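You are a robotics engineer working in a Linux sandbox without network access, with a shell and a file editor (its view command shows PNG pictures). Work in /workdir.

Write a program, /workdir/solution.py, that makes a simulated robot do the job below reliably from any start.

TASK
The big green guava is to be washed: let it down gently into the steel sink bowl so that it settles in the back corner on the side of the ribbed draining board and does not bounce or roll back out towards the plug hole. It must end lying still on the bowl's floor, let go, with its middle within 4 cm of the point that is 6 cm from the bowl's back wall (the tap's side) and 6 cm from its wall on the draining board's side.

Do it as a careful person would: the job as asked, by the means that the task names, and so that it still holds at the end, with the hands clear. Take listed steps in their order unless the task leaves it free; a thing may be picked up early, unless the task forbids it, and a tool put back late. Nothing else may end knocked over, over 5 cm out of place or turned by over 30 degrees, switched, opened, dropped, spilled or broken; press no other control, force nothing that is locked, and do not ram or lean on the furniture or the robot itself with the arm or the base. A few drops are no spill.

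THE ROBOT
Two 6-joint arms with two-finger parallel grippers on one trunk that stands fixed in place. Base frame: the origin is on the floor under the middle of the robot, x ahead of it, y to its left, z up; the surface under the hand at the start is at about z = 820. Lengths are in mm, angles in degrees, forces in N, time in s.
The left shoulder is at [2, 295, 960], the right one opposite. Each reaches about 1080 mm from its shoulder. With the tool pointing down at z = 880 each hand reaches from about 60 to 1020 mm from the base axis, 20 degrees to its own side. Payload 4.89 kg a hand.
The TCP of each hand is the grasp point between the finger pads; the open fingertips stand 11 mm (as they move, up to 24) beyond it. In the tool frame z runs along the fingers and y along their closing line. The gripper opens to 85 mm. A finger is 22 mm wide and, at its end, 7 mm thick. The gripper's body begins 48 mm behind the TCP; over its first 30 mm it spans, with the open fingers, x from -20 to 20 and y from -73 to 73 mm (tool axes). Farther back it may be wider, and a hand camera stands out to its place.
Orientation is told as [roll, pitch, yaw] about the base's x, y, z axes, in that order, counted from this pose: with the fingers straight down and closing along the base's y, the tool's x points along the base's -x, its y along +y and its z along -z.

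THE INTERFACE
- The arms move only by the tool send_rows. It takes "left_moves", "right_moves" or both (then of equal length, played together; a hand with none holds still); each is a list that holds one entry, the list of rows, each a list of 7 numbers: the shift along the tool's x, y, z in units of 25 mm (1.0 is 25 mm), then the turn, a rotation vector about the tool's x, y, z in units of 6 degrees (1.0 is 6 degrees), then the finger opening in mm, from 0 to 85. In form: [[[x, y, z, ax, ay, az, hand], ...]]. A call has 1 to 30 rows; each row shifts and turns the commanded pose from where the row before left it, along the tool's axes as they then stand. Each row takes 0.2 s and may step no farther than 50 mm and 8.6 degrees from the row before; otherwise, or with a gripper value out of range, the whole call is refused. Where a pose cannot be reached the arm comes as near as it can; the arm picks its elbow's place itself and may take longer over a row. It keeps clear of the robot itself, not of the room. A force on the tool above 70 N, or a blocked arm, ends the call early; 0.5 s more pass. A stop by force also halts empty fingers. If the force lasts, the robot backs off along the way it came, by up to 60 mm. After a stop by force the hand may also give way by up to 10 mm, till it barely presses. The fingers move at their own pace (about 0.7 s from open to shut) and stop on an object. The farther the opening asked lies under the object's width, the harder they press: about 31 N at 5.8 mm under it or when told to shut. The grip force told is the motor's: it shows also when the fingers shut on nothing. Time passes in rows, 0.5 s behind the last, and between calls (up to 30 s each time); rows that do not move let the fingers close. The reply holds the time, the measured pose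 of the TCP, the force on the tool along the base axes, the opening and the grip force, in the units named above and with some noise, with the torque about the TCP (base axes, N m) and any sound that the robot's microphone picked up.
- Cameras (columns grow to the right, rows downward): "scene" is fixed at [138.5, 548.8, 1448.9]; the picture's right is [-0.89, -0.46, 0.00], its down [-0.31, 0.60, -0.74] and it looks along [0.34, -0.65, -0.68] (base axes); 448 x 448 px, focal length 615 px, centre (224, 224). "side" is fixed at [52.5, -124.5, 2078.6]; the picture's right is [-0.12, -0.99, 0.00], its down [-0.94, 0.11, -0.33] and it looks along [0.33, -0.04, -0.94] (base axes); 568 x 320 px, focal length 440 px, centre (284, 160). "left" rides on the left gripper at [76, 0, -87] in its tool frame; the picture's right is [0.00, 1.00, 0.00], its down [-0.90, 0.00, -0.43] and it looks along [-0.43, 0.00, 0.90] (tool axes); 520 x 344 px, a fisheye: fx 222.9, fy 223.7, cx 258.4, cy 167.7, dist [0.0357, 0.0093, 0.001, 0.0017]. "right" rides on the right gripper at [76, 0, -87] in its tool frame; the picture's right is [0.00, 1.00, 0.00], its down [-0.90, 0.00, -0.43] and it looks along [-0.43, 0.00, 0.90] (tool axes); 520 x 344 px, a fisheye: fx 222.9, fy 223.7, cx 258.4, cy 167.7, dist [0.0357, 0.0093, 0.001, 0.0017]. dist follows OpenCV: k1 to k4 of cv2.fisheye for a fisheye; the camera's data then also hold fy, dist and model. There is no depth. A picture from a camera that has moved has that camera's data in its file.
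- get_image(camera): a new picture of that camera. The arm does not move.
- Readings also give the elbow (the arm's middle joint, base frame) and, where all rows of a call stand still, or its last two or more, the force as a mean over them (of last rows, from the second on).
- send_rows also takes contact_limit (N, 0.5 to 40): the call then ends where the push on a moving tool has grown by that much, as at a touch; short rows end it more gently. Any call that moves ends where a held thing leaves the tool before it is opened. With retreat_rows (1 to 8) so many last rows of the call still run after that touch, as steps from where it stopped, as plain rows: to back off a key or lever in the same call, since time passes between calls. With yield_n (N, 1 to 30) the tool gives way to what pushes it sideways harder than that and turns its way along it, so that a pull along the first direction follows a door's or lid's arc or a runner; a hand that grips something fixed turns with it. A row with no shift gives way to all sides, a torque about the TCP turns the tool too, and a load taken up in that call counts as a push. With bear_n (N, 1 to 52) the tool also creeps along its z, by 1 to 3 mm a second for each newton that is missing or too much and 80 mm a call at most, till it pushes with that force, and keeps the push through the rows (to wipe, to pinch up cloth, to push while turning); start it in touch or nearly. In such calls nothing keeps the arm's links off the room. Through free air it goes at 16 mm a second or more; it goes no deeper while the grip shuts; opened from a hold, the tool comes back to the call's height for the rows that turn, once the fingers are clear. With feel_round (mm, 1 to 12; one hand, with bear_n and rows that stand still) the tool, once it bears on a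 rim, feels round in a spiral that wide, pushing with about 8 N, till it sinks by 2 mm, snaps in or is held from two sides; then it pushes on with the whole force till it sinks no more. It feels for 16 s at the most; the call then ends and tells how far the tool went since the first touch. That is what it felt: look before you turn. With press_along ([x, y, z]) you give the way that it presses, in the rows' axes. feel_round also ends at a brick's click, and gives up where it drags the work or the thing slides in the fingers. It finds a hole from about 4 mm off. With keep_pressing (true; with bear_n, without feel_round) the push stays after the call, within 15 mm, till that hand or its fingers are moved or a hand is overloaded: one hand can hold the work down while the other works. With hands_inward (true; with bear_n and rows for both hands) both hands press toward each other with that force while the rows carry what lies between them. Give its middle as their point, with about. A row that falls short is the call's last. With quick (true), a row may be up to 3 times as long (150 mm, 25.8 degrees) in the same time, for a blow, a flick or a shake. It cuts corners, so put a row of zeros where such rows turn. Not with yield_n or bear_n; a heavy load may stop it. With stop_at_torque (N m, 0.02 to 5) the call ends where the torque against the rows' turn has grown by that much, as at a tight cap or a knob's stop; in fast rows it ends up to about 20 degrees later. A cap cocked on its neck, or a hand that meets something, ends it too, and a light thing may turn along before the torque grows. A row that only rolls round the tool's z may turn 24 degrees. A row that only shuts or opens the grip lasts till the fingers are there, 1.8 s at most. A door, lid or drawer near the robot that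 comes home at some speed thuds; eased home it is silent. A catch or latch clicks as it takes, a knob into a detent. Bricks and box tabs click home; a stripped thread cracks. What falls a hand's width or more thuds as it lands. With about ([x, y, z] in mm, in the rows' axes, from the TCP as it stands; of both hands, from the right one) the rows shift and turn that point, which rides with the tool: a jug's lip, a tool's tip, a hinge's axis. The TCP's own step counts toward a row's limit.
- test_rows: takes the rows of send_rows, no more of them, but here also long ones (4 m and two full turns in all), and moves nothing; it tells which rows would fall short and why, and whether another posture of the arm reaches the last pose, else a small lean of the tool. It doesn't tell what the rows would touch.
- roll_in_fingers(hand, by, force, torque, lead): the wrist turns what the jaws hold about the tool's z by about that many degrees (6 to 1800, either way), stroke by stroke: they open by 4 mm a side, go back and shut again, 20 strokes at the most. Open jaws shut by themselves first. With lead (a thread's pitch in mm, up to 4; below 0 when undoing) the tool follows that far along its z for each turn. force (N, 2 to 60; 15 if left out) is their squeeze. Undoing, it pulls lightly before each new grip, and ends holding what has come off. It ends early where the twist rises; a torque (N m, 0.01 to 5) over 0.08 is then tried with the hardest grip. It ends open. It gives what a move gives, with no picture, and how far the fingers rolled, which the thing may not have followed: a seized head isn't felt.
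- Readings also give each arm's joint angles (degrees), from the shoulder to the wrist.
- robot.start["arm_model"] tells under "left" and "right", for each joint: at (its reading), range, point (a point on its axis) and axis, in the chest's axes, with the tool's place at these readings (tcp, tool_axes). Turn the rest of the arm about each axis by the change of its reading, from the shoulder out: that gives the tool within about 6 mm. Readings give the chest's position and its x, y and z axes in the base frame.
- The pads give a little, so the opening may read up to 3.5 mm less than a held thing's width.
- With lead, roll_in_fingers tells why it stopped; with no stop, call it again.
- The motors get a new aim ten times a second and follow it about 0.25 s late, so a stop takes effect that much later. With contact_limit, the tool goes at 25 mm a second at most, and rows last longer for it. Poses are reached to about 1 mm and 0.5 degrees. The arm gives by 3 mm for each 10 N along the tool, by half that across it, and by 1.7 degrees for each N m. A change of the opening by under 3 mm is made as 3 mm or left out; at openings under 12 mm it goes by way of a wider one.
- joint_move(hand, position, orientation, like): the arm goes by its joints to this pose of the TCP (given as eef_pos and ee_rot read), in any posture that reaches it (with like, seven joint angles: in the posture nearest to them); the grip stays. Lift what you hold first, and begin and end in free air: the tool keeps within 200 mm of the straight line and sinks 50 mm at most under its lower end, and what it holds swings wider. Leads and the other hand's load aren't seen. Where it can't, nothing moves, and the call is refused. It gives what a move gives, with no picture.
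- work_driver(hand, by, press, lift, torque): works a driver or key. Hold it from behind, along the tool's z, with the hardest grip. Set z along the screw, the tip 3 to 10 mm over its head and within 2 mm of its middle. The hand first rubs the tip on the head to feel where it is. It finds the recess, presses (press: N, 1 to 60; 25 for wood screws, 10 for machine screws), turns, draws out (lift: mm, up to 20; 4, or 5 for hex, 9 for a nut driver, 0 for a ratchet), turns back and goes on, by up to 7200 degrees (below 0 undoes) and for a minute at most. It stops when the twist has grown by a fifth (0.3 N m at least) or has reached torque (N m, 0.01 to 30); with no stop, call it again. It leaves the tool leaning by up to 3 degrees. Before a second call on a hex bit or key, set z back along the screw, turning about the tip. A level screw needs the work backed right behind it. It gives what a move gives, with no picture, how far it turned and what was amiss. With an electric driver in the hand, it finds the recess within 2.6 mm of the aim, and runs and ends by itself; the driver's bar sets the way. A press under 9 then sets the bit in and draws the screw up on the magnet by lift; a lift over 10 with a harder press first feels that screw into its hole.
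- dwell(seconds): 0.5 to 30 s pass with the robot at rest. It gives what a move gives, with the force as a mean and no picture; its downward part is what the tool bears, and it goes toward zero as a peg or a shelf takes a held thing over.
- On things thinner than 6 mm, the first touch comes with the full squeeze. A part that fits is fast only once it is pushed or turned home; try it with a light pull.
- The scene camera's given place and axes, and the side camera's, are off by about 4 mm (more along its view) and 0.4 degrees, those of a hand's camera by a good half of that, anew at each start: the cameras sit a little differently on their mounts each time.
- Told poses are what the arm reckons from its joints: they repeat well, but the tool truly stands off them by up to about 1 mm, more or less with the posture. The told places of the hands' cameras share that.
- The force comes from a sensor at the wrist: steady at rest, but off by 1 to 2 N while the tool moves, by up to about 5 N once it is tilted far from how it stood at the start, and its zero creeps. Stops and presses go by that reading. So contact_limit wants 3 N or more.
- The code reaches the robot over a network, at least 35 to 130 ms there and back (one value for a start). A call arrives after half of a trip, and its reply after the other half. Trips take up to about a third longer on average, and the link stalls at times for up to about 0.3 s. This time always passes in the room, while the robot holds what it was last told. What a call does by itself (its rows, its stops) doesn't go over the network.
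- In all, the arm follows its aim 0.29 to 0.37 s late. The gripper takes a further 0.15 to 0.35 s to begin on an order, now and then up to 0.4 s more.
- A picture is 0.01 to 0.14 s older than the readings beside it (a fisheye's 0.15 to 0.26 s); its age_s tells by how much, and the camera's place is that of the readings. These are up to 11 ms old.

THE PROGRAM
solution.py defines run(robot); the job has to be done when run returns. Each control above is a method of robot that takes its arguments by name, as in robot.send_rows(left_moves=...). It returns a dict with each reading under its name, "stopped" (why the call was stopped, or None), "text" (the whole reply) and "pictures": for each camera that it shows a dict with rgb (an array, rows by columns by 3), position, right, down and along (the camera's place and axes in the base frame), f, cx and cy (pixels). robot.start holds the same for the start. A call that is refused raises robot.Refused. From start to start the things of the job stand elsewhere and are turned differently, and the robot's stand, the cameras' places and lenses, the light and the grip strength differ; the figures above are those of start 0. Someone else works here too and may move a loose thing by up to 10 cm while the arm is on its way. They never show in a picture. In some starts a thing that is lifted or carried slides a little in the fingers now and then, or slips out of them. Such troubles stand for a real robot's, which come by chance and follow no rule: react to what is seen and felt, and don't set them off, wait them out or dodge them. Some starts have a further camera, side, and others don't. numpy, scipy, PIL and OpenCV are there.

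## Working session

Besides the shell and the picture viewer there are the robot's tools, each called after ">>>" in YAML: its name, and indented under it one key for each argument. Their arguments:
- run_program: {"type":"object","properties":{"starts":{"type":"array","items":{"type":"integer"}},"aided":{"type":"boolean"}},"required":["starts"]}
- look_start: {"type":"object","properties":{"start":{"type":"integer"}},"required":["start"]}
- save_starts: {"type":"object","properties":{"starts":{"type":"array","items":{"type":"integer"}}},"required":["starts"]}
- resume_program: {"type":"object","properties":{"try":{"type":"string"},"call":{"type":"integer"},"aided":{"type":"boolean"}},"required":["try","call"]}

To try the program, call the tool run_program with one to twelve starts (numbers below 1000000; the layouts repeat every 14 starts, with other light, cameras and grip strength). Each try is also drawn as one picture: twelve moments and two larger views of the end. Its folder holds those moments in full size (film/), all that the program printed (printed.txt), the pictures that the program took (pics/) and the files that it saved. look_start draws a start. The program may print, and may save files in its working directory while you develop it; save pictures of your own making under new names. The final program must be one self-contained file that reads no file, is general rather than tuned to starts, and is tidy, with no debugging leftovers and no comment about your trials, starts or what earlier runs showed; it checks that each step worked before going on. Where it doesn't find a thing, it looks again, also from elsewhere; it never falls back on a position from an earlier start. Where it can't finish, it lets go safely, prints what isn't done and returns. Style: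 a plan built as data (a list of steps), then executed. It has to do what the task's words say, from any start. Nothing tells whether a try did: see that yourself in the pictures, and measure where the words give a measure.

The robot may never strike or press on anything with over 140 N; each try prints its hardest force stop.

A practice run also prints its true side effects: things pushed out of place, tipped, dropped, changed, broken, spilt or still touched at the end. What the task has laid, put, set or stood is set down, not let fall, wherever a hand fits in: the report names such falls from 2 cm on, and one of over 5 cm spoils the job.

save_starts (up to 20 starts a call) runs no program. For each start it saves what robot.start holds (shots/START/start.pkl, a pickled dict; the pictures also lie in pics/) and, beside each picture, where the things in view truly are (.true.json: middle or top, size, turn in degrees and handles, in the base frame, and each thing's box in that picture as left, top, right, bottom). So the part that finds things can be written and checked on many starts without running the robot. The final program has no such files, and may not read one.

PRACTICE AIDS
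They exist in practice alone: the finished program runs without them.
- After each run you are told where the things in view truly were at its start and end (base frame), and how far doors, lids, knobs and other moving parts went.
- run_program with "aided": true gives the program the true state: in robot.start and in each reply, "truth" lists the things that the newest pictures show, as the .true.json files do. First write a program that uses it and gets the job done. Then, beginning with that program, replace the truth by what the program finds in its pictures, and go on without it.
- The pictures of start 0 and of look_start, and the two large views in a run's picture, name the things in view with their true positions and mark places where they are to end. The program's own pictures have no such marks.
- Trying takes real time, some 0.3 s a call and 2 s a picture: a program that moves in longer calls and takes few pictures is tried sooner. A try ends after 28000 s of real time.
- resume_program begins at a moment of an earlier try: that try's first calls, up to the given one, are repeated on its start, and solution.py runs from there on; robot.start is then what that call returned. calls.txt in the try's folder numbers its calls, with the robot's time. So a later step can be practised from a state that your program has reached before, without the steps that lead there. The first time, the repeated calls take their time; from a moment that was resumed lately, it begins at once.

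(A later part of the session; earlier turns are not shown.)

View /workdir/sheet_side.png

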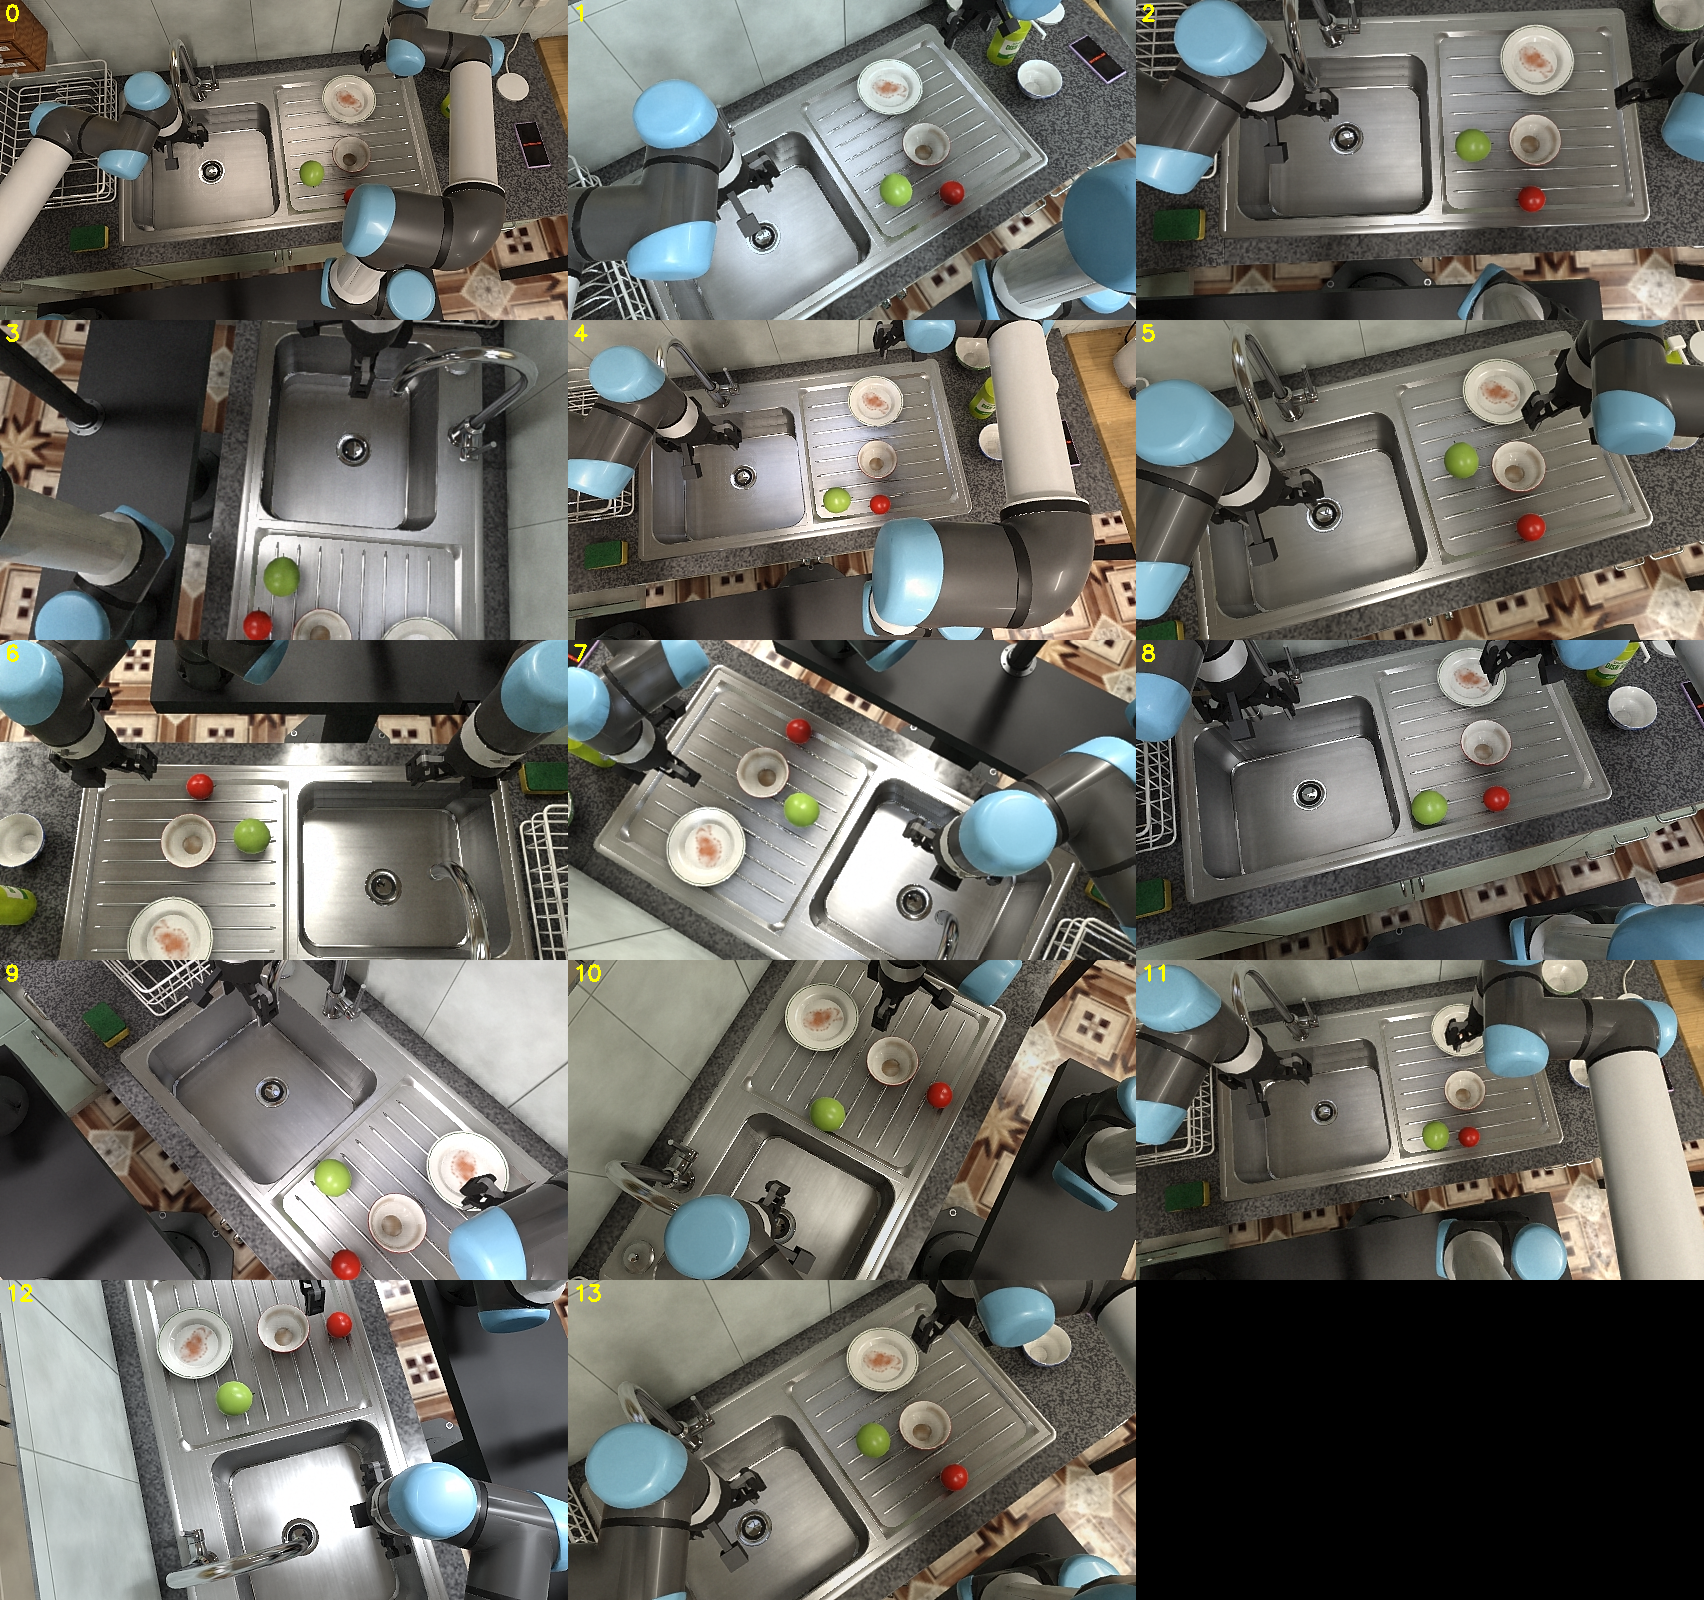

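View /workdir/sheet_left.png

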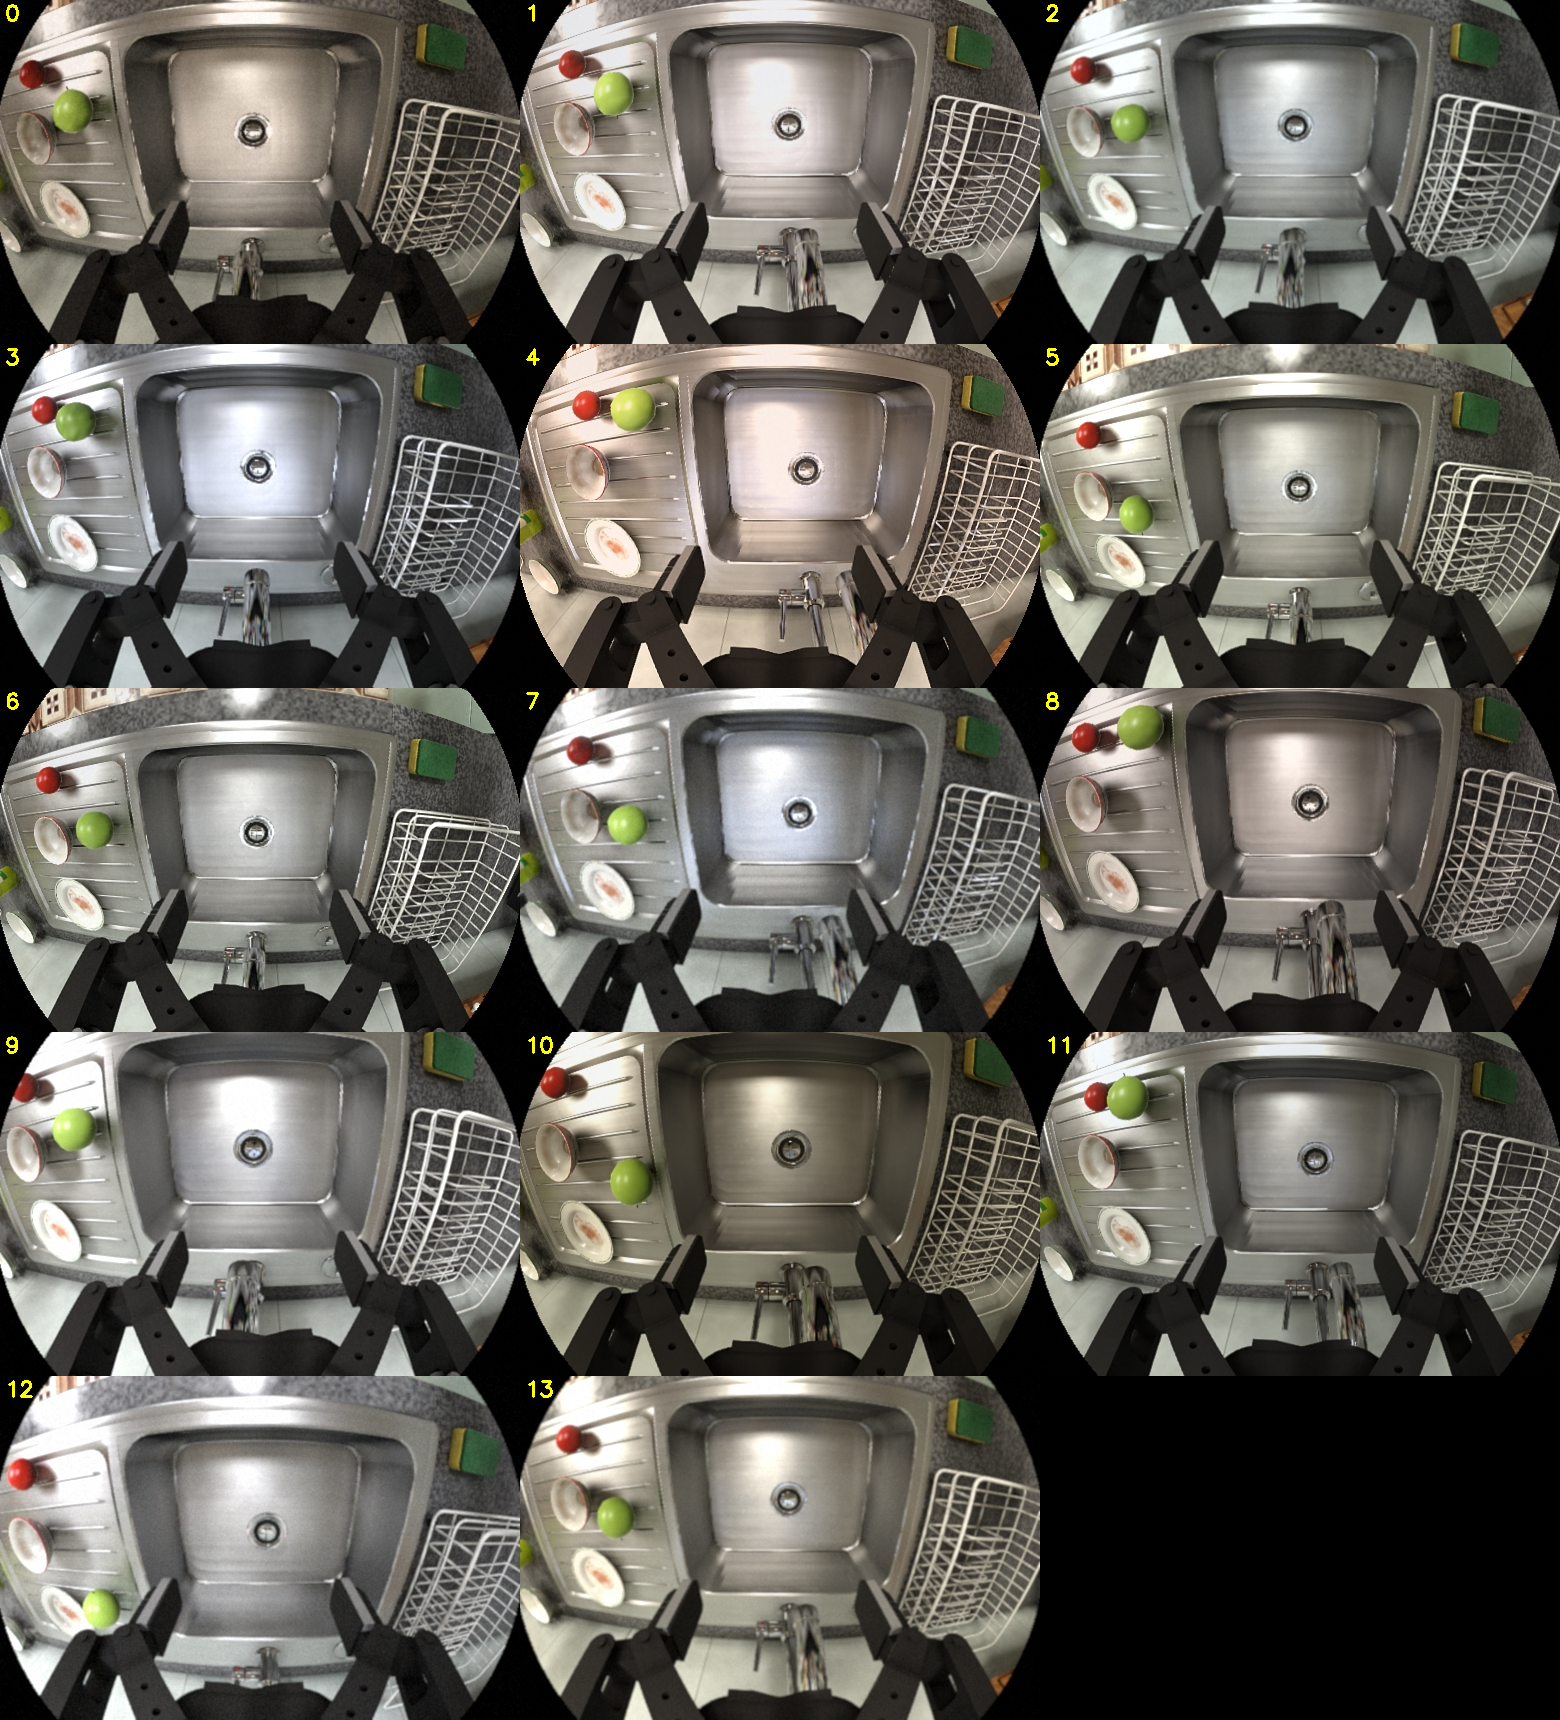

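View /workdir/sheet_scene.png

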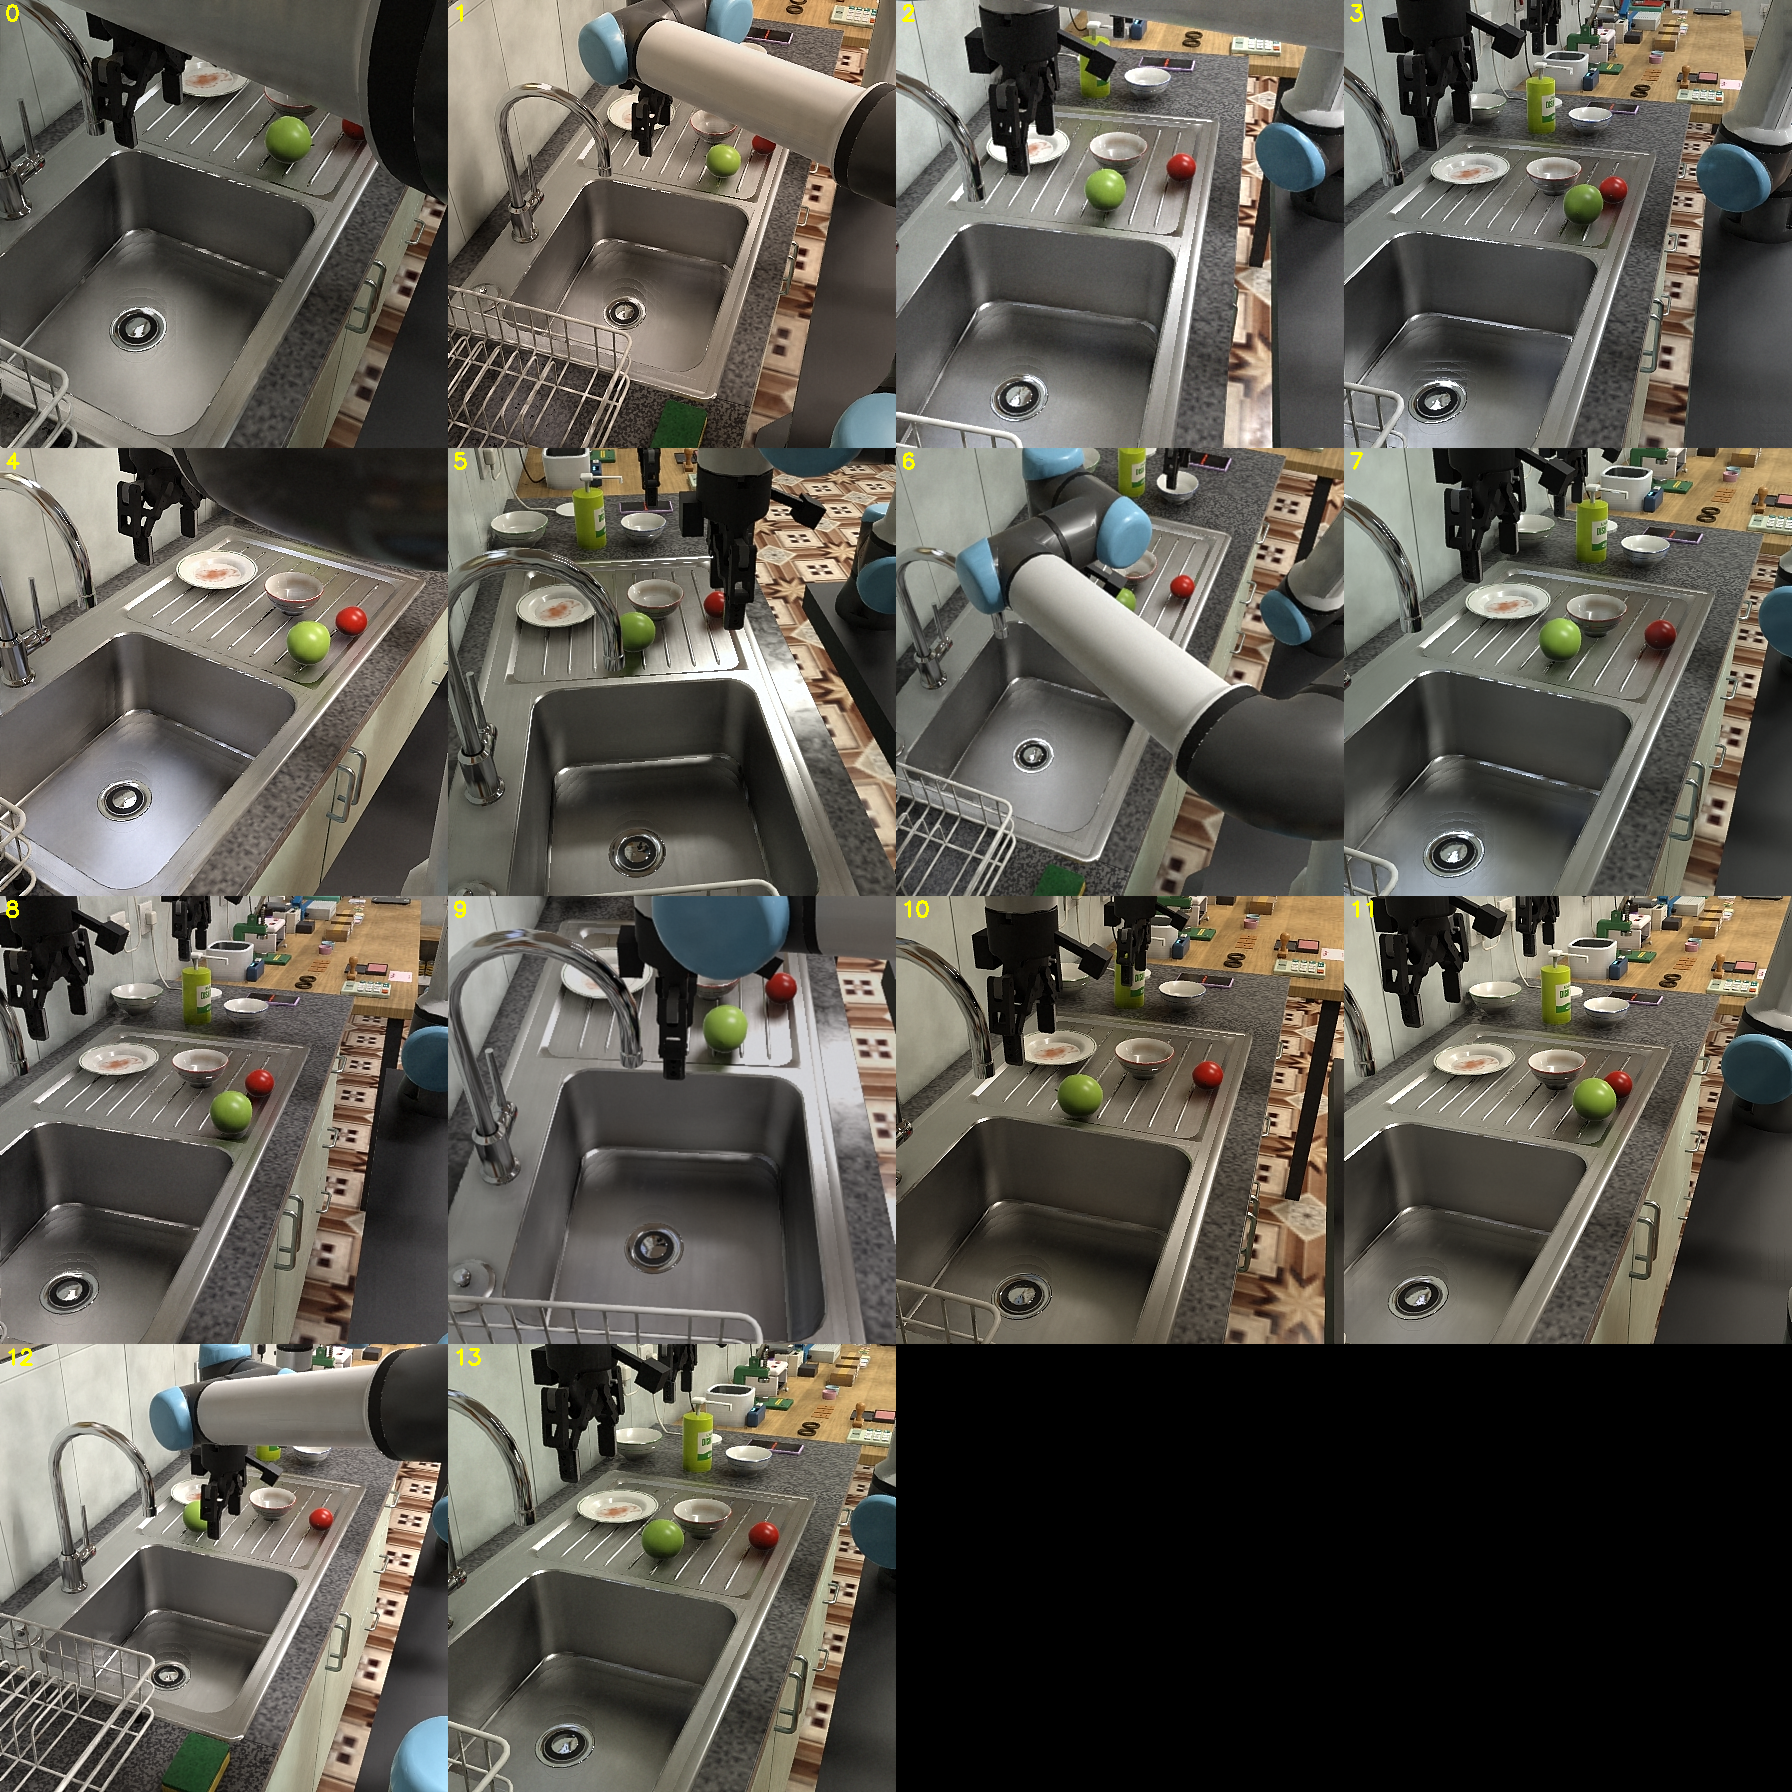

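View /workdir/sheet_right.png

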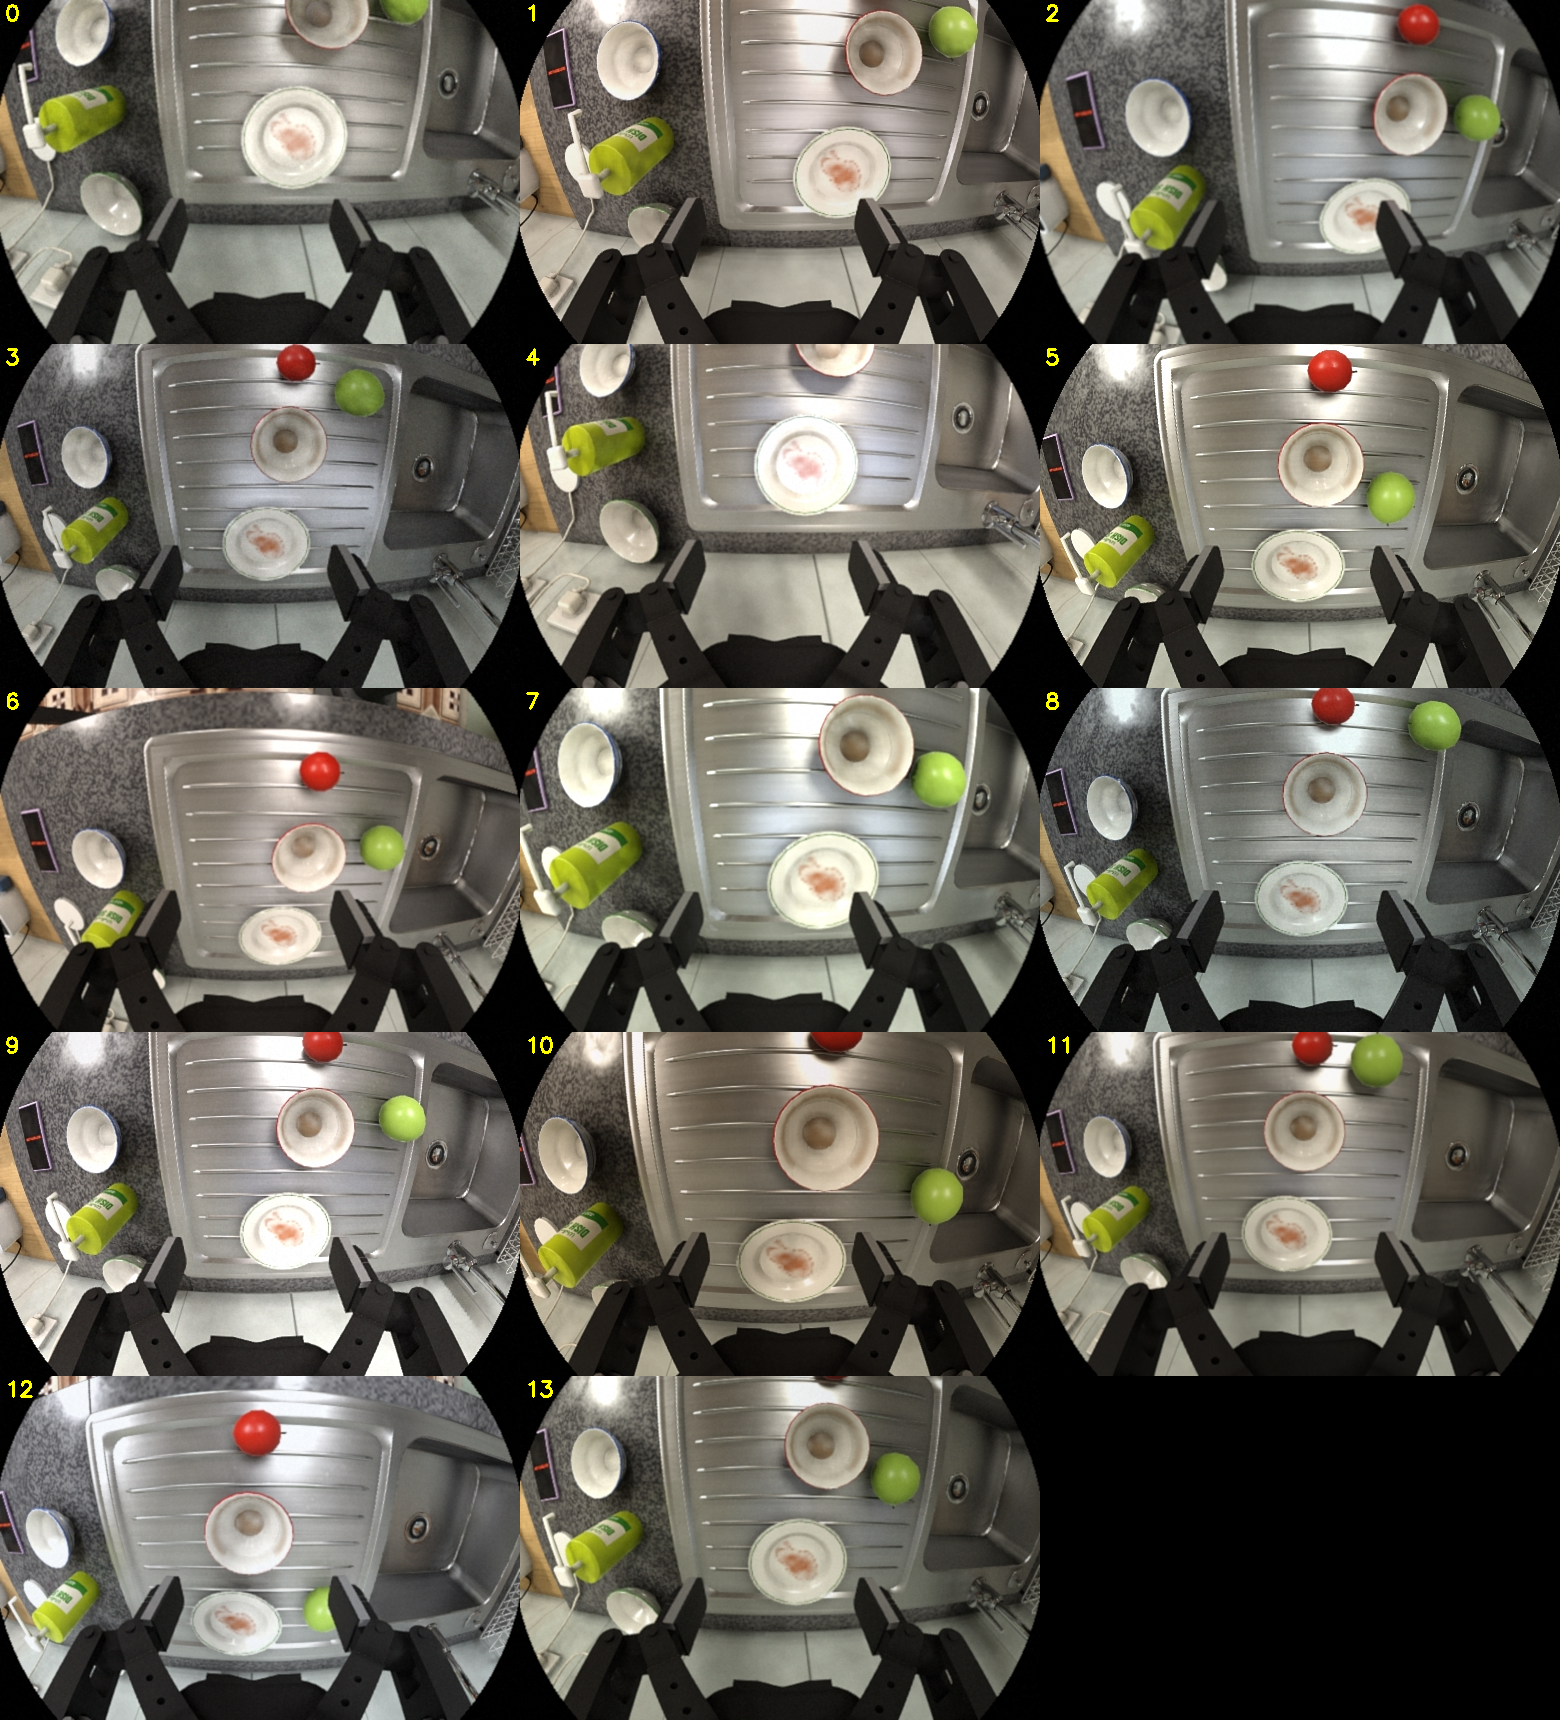

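```bash
cd /workdir; cat > camlib.py <<'E'
import numpy as np, cv2, pickle, json, glob
def project(p, P):
    d=np.asarray(P,float)-p['position']
    x,y,z=d@p['right'],d@p['down'],d@p['along']
    if p.get('model')=='fisheye':
        r=np.hypot(x,y); th=np.arctan2(r,z); k=p['dist']; t2=th*th
        td=th*(1+t2*(k[0]+t2*(k[1]+t2*(k[2]+t2*k[3])))); s=td/np.maximum(r,1e-9)
        return np.stack([p['cx']+p['f']*x*s,p['cy']+p['fy']*y*s],-1)
    return np.stack([p['cx']+p['f']*x/z,p['cy']+p['f']*y/z],-1)
def ortho(p,z,x0,x1,y0,y1,res=1.0):
    xs=np.arange(x1,x0,-res); ys=np.arange(y1,y0,-res)
    X,Y=np.meshgrid(xs,ys,indexing='ij')
    uv=project(p,np.stack([X,Y,np.full_like(X,z)],-1)).astype(np.float32)
    return cv2.remap(p['rgb'],uv[...,0],uv[...,1],cv2.INTER_CUBIC)
def load(i): return pickle.load(open(f'shots/{i}/start.pkl','rb'))
def truth(i):
    T={}
    for f in glob.glob(f'shots/{i}/pics/*.true.json'):
        for t in json.load(open(f))['things']:
            c=t.get('centre',t.get('top'))
            if t['name']=='rice bowl' and c[1]<-600: continue
            T[t['name']]=t
    return T
E
cat > m1.py <<'E'
from camlib import *
rows=[]
for i in (1,9):
    s=load(i); c=truth(i)['sink bowl inside']['top']
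    ims=[]
    for z in (822,650):
        im=ortho(s['pictures']['left'],z,c[0]-280,c[0]+280,c[1]-300,c[1]+300,0.7)[:,:,::-1].copy()
        def px(dx,dy): return (int((300-dy)/0.7),int((280-dx)/0.7))
        for (a,b,col) in ((173,202.5,(0,255,0)),(190,220,(0,0,255))):
            for sx in (-1,1):
                for t in (-100,0,100):
                    cv2.line(im,px(sx*a,t-8),px(sx*a,t+8),col,1); cv2.line(im,px(t-8,sx*b),px(t+8,sx*b),col,1)
        cv2.drawMarker(im,px(0,0),(0,255,255)); cv2.drawMarker(im,px(130,-160.5),(0,255,255))
        ims.append(im)
    rows.append(np.hstack(ims))
cv2.imwrite('m1.png',np.vstack(rows))
E
python3 m1.py
```

```text
(no output)
```

View /workdir/m1.png

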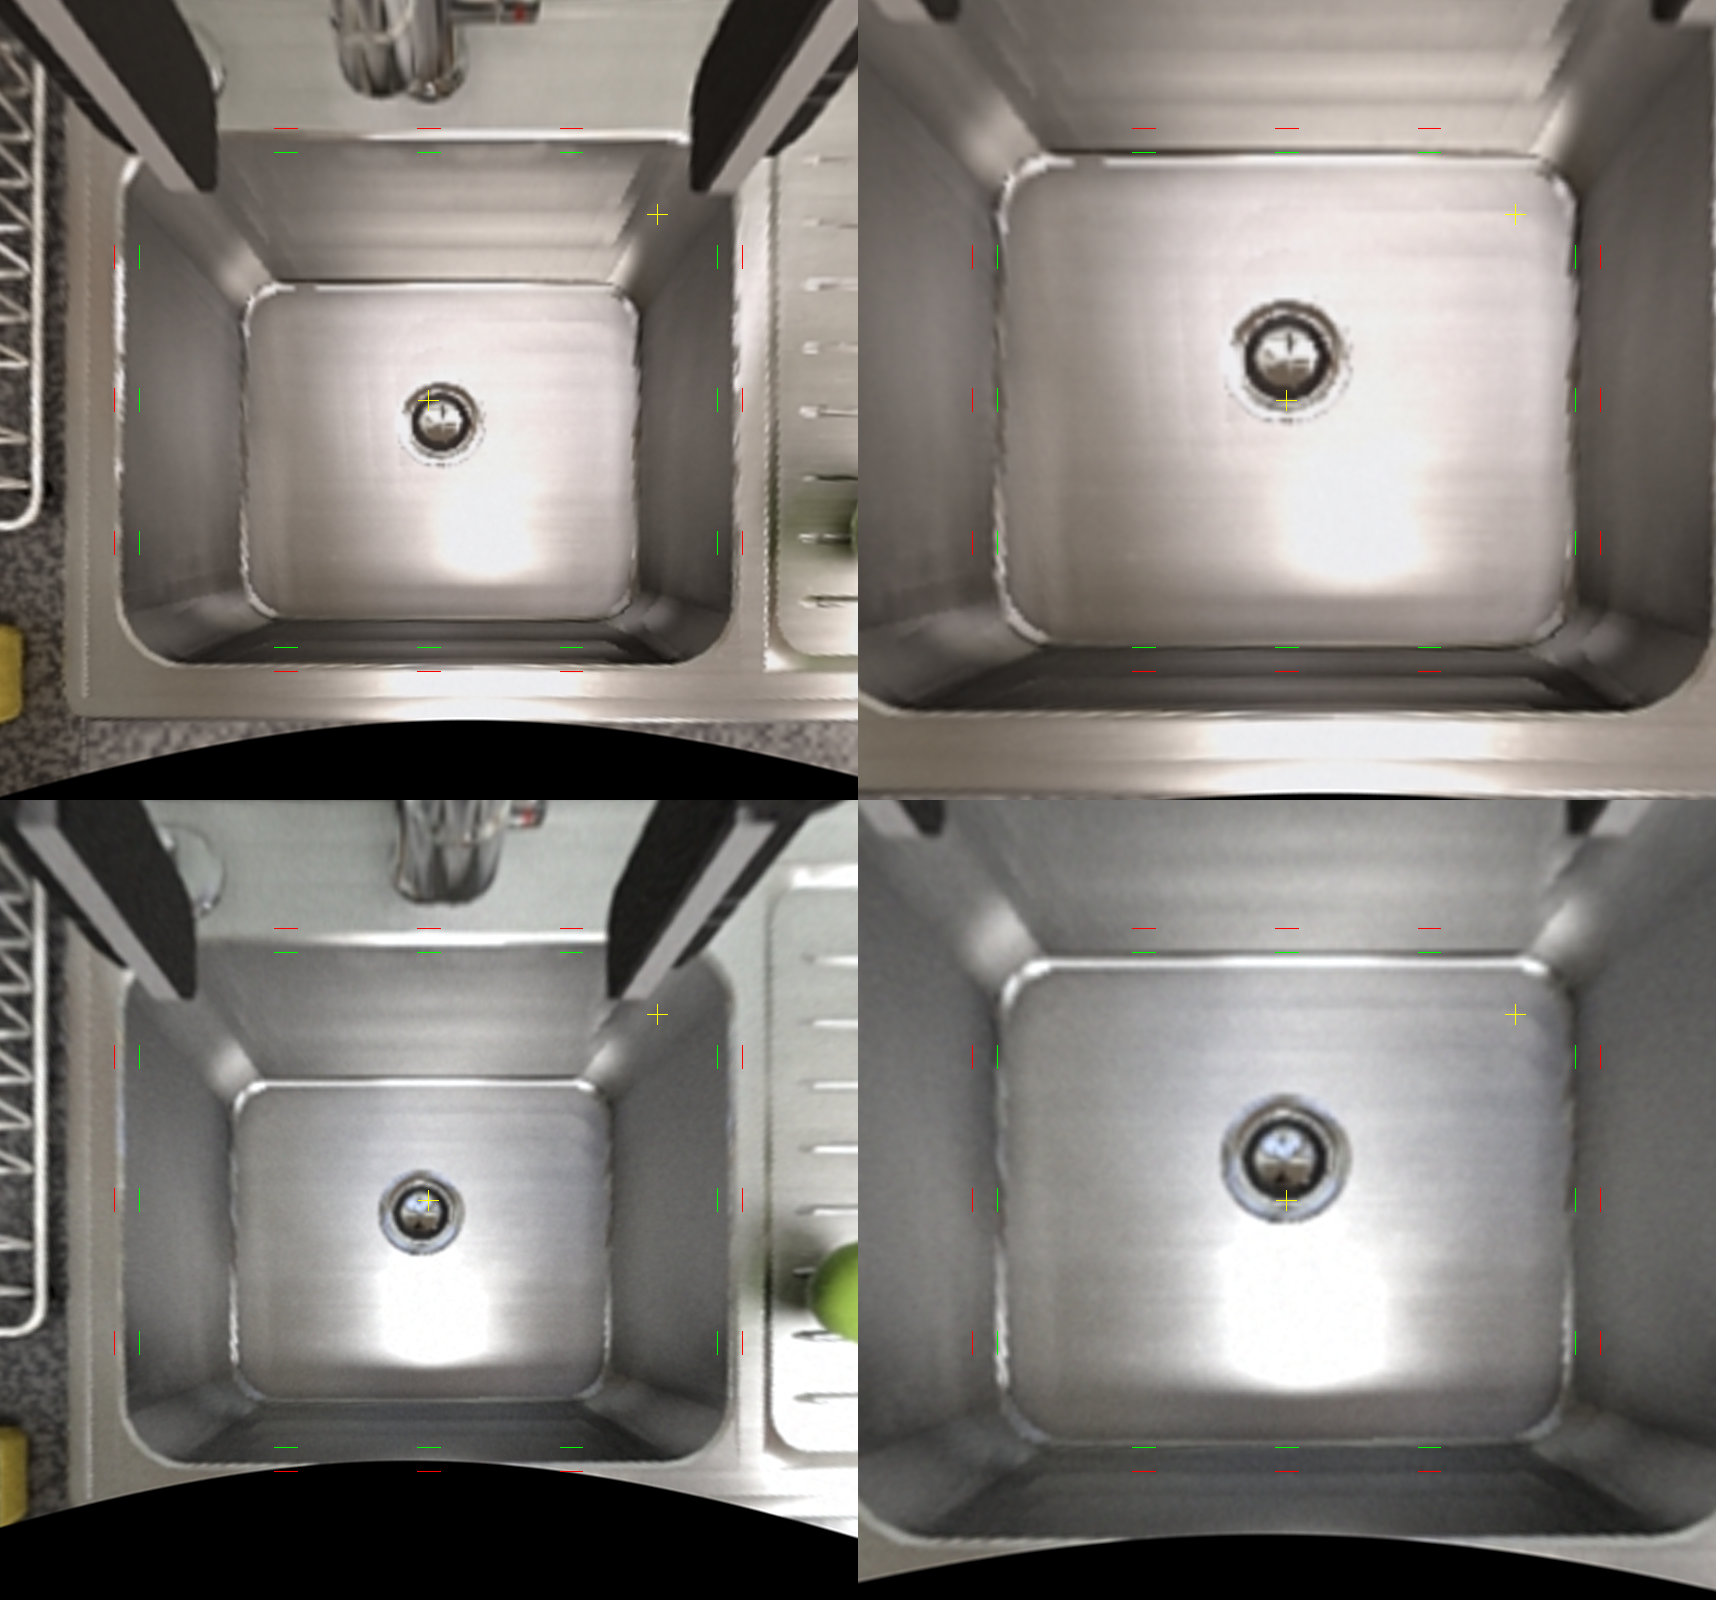

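```bash
cd /workdir; cat > kin.py <<'E'
import numpy as np, pickle
from scipy.spatial.transform import Rotation as Rot
R0=np.diag([-1.,1,-1])
def attitude(yaw,lean): return Rot.from_euler('yz',[-lean,yaw],degrees=True).as_matrix()@R0
class Arm:
    def __init__(s,start,hand):
        m=start['arm_model'][hand]; C=np.array(start['chest axes']).T; o=np.array(start['chest position'])
        u=[0,1,3,4,5,6]
        s.at=np.array(m['at'])[u]; s.pt=np.array(m['point'])[u]@C.T+o; s.ax=np.array(m['axis'])[u]@C.T
        s.ax/=np.linalg.norm(s.ax,axis=1)[:,None]
        s.tcp=C@m['tcp']+o; s.R=C@np.array(m['tool_axes']).T
    def fk(s,q):
        R=np.eye(3); t=np.zeros(3); P=[];A=[]
        for p,a,d in zip(s.pt,s.ax,np.radians(q-s.at)):
            P.append(R@p+t); A.append(R@a)
            r=Rot.from_rotvec(a*d).as_matrix(); t=R@(p-r@p)+t; R=R@r
        return R@s.tcp+t,R@s.R,np.array(P),np.array(A)
    def ik(s,p,R,q=None):
        q=s.at.copy() if q is None else q.copy()
        for _ in range(50):
            p0,Rc,P,A=s.fk(q)
            e=np.r_[p-p0,300*Rot.from_matrix(R@Rc.T).as_rotvec()]
            if np.abs(e).max()<.1: break
            J=np.vstack([np.cross(A,p0-P).T,300*A.T]); d=np.linalg.solve(J,e)
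            q+=np.degrees(d/max(1,np.abs(d).max()/.3))
        return q
if __name__=='__main__':
    np.set_printoptions(precision=0,suppress=True)
    a=Arm(pickle.load(open('shots/0/start.pkl','rb')),'right')
    print(attitude(-45,30).round(2))
    for c in ((510,21),(510,120),(560,21),(560,120)):
        c=np.r_[c,0]
        for lean in (20,25,30,35):
            q=a.ik(c+[122,-152,685],attitude(-45,lean)); P=a.fk(q)[2]
            print(c,lean,q,P[3]-c,P[4]-c,P[5]-c)
E
python3 kin.py
cat > solution.py <<'E'
import numpy as np, pickle
from scipy.spatial.transform import Rotation as Rot
R0=np.diag([-1.,1,-1])
def att(yaw,lean): return Rot.from_euler('yz',[-lean,yaw],degrees=True).as_matrix()@R0
class B:
    def __init__(s,robot): s.r=robot; s.last=robot.start; s.op={'left':85,'right':85}; s.n=0
    def pose(s,h): return np.array(s.last[h+'_eef_pos']),Rot.from_euler('xyz',s.last[h+'_ee_rot'],degrees=True).as_matrix()@R0
    def show(s,tag,h='right'):
        l=s.last; print(tag,'t',l['time'],l[h+'_eef_pos'],l[h+'_ee_rot'],'F',l[h+'_ft_force'],'w',l[h+'_grip_width'],l[h+'_gripper_force'],l['stopped'],list(l.get('pictures',{})))
    def go(s,h,p,R=None,step=25,op=None,**kw):
        p0,Ra=s.pose(h); R=Ra if R is None else R; p=np.array(p,float)
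        if op is not None: s.op[h]=op
        w=Rot.from_matrix(Ra.T@R).as_rotvec(); n=int(max(1,np.ceil(np.linalg.norm(p-p0)/step),np.ceil(np.degrees(np.linalg.norm(w))/6)))
        rows=[]
        for i in range(n):
            Ri=Ra@Rot.from_rotvec(w*i/n).as_matrix()
            rows.append([*map(float,Ri.T@(p-p0)/n/25),*map(float,np.degrees(w)/n/6),s.op[h]])
        for i in range(0,n,30):
            s.last=s.r.send_rows(**{h+'_moves':[rows[i:i+30]]},**kw)
            if s.last['stopped']: break
        s.show('go %s'%np.round(p),h)
    def grip(s,h,op,n=1):
        s.op[h]=op; s.last=s.r.send_rows(**{h+'_moves':[[[0,0,0,0,0,0,op]]*n]}); s.show('grip',h)
    def pic(s,cam,tag):
        r=s.r.get_image(camera=cam); s.n+=1
        pickle.dump({k:(dict(v) if k=='pictures' else v) for k,v in r.items()},open(f'p{s.n:02d}_{tag}_{cam}.pkl','wb'))
        g=[t for t in things(r) if t['name']=='guava']; print('pic',tag,cam,g)
def things(r):
    t=r['truth']
    if isinstance(t,dict):
        if 'things' in t: return t['things']
        return [x for v in t.values() for x in (v['things'] if isinstance(v,dict) else v)]
    return t
def run(robot):
    b=B(robot); print(str(robot.start['truth'])[:300])
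    T={t['name']:t for t in things(robot.start)}
    g=np.array(T['guava']['centre']); c=np.r_[T['sink bowl inside']['top'][:2],0]
    p,_=b.pose('left')
    b.go('left',[c[0]-110,p[1],1110]); b.pic('left','sink')
    print(b.last['text'])
    b.go('left',[c[0]-110,c[1]+260,1110]); b.pic('left','park')
    L=27
    b.go('right',g+[0,0,200],att(0,0)); b.pic('right','hover')
    R=att(-80,L)
    b.go('right',g-R[:,2]*110,R); b.pic('right','pre')
    b.go('right',g-R[:,2]*50,R); b.pic('right','pre2')
    b.go('right',g,R,step=5,contact_limit=6); b.pic('right','at'); b.pic('scene','at')
    b.grip('right',60); print(b.last['text']); b.grip('right',60,3)
    b.go('right',g+[0,0,45],R,step=12); b.grip('right',60,3); b.pic('right','lift')
    b.go('right',c+[70,-135,895],att(-45,10)); b.pic('right','over'); b.pic('scene','over')
    b.go('right',c+[85,-130,770],att(-45,15)); b.pic('scene','mid')
    R=att(-45,L)
    b.go('right',c+[112,-142,710],R,step=10); b.pic('right','low')
    b.go('right',c+[122,-152,697],R,step=3,contact_limit=5); b.grip('right',60,3)
    b.go('right',c+[122,-152,675],R,step=1,contact_limit=3); print(b.last['text']); b.grip('right',60,3)
    for cam in ('right','scene','side','left'): b.pic(cam,'down')
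    for o in (68,72,76,80,85):
        b.grip('right',o,2); b.pic('right','open%d'%o)
    b.last=robot.dwell(seconds=3); b.pic('right','wait')
    p,_=b.pose('right')
    b.go('right',p-R[:,2]*60,R,step=5,contact_limit=5); b.pic('right','back')
    b.go('right',c+[70,-130,800],att(-45,12)); b.pic('right','back2')
    b.go('right',c+[60,-135,930],att(-45,0)); b.pic('right','up')
    b.last=robot.dwell(seconds=10); b.pic('right','end')
E
```

```text
[[-1.  1.  0.]
 [ 1.  1. -0.]
 [-0. -0. -1.]]
[510  21   0] 20 [ 22.  48. 103. 160. 108.  65.] [  18. -248.  898.] [ -29. -130.  898.] [  88. -118.  818.]
[510  21   0] 25 [ 23.  50. 103. 162. 113.  66.] [   9. -235.  887.] [ -41. -119.  887.] [  79. -110.  814.]
[510  21   0] 30 [ 25.  51. 103. 165. 118.  67.] [   1. -223.  875.] [ -53. -108.  875.] [  72. -102.  808.]
[510  21   0] 35 [ 27.  53. 103. 168. 123.  68.] [  -7. -211.  862.] [-64. -98. 862.] [ 64. -95. 801.]
[510 120   0] 20 [ 30.  52.  92. 149. 109.  74.] [  40. -253.  903.] [ -23. -143.  903.] [  88. -118.  818.]
[510 120   0] 25 [ 31.  53.  92. 151. 114.  75.] [  31. -240.  893.] [ -35. -131.  893.] [  79. -110.  814.]
[510 120   0] 30 [ 33.  54.  91. 153. 119.  76.] [  22. -227.  883.] [ -47. -120.  883.] [  72. -102.  808.]
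[510 120   0] 35 [ 34.  56.  91. 154. 124.  77.] [  14. -215.  870.] [ -58. -110.  870.] [ 64. -94. 801.]
[560  21   0] 20 [ 20.  52.  95. 155. 108.  64.] [  14. -247.  897.] [ -29. -127.  897.] [  88. -118.  818.]
[560  21   0] 25 [ 22.  53.  95. 158. 113.  64.] [   5. -234.  886.] [ -42. -116.  886.] [  79. -110.  814.]
[560  21   0] 30 [ 23.  54.  96. 162. 118.  65.] [  -4. -222.  874.] [ -54. -105.  874.] [  72. -102.  808.]
[560  21   0] 35 [ 25.  55.  96. 165. 123.  66.] [ -12. -210.  860.] [-65. -94. 860.] [ 64. -94. 801.]
[560 120   0] 20 [ 28.  56.  84. 146. 109.  72.] [  34. -252.  902.] [ -25. -140.  902.] [  88. -118.  818.]
[560 120   0] 25 [ 29.  57.  84. 148. 114.  73.] [  25. -239.  892.] [ -37. -128.  892.] [  79. -110.  814.]
[560 120   0] 30 [ 31.  58.  84. 150. 119.  74.] [  16. -226.  880.] [ -49. -117.  880.] [  72. -102.  808.]
[560 120   0] 35 [ 32.  59.  83. 151. 124.  74.] [   7. -214.  868.] [ -60. -106.  868.] [ 64. -95. 801.]
```

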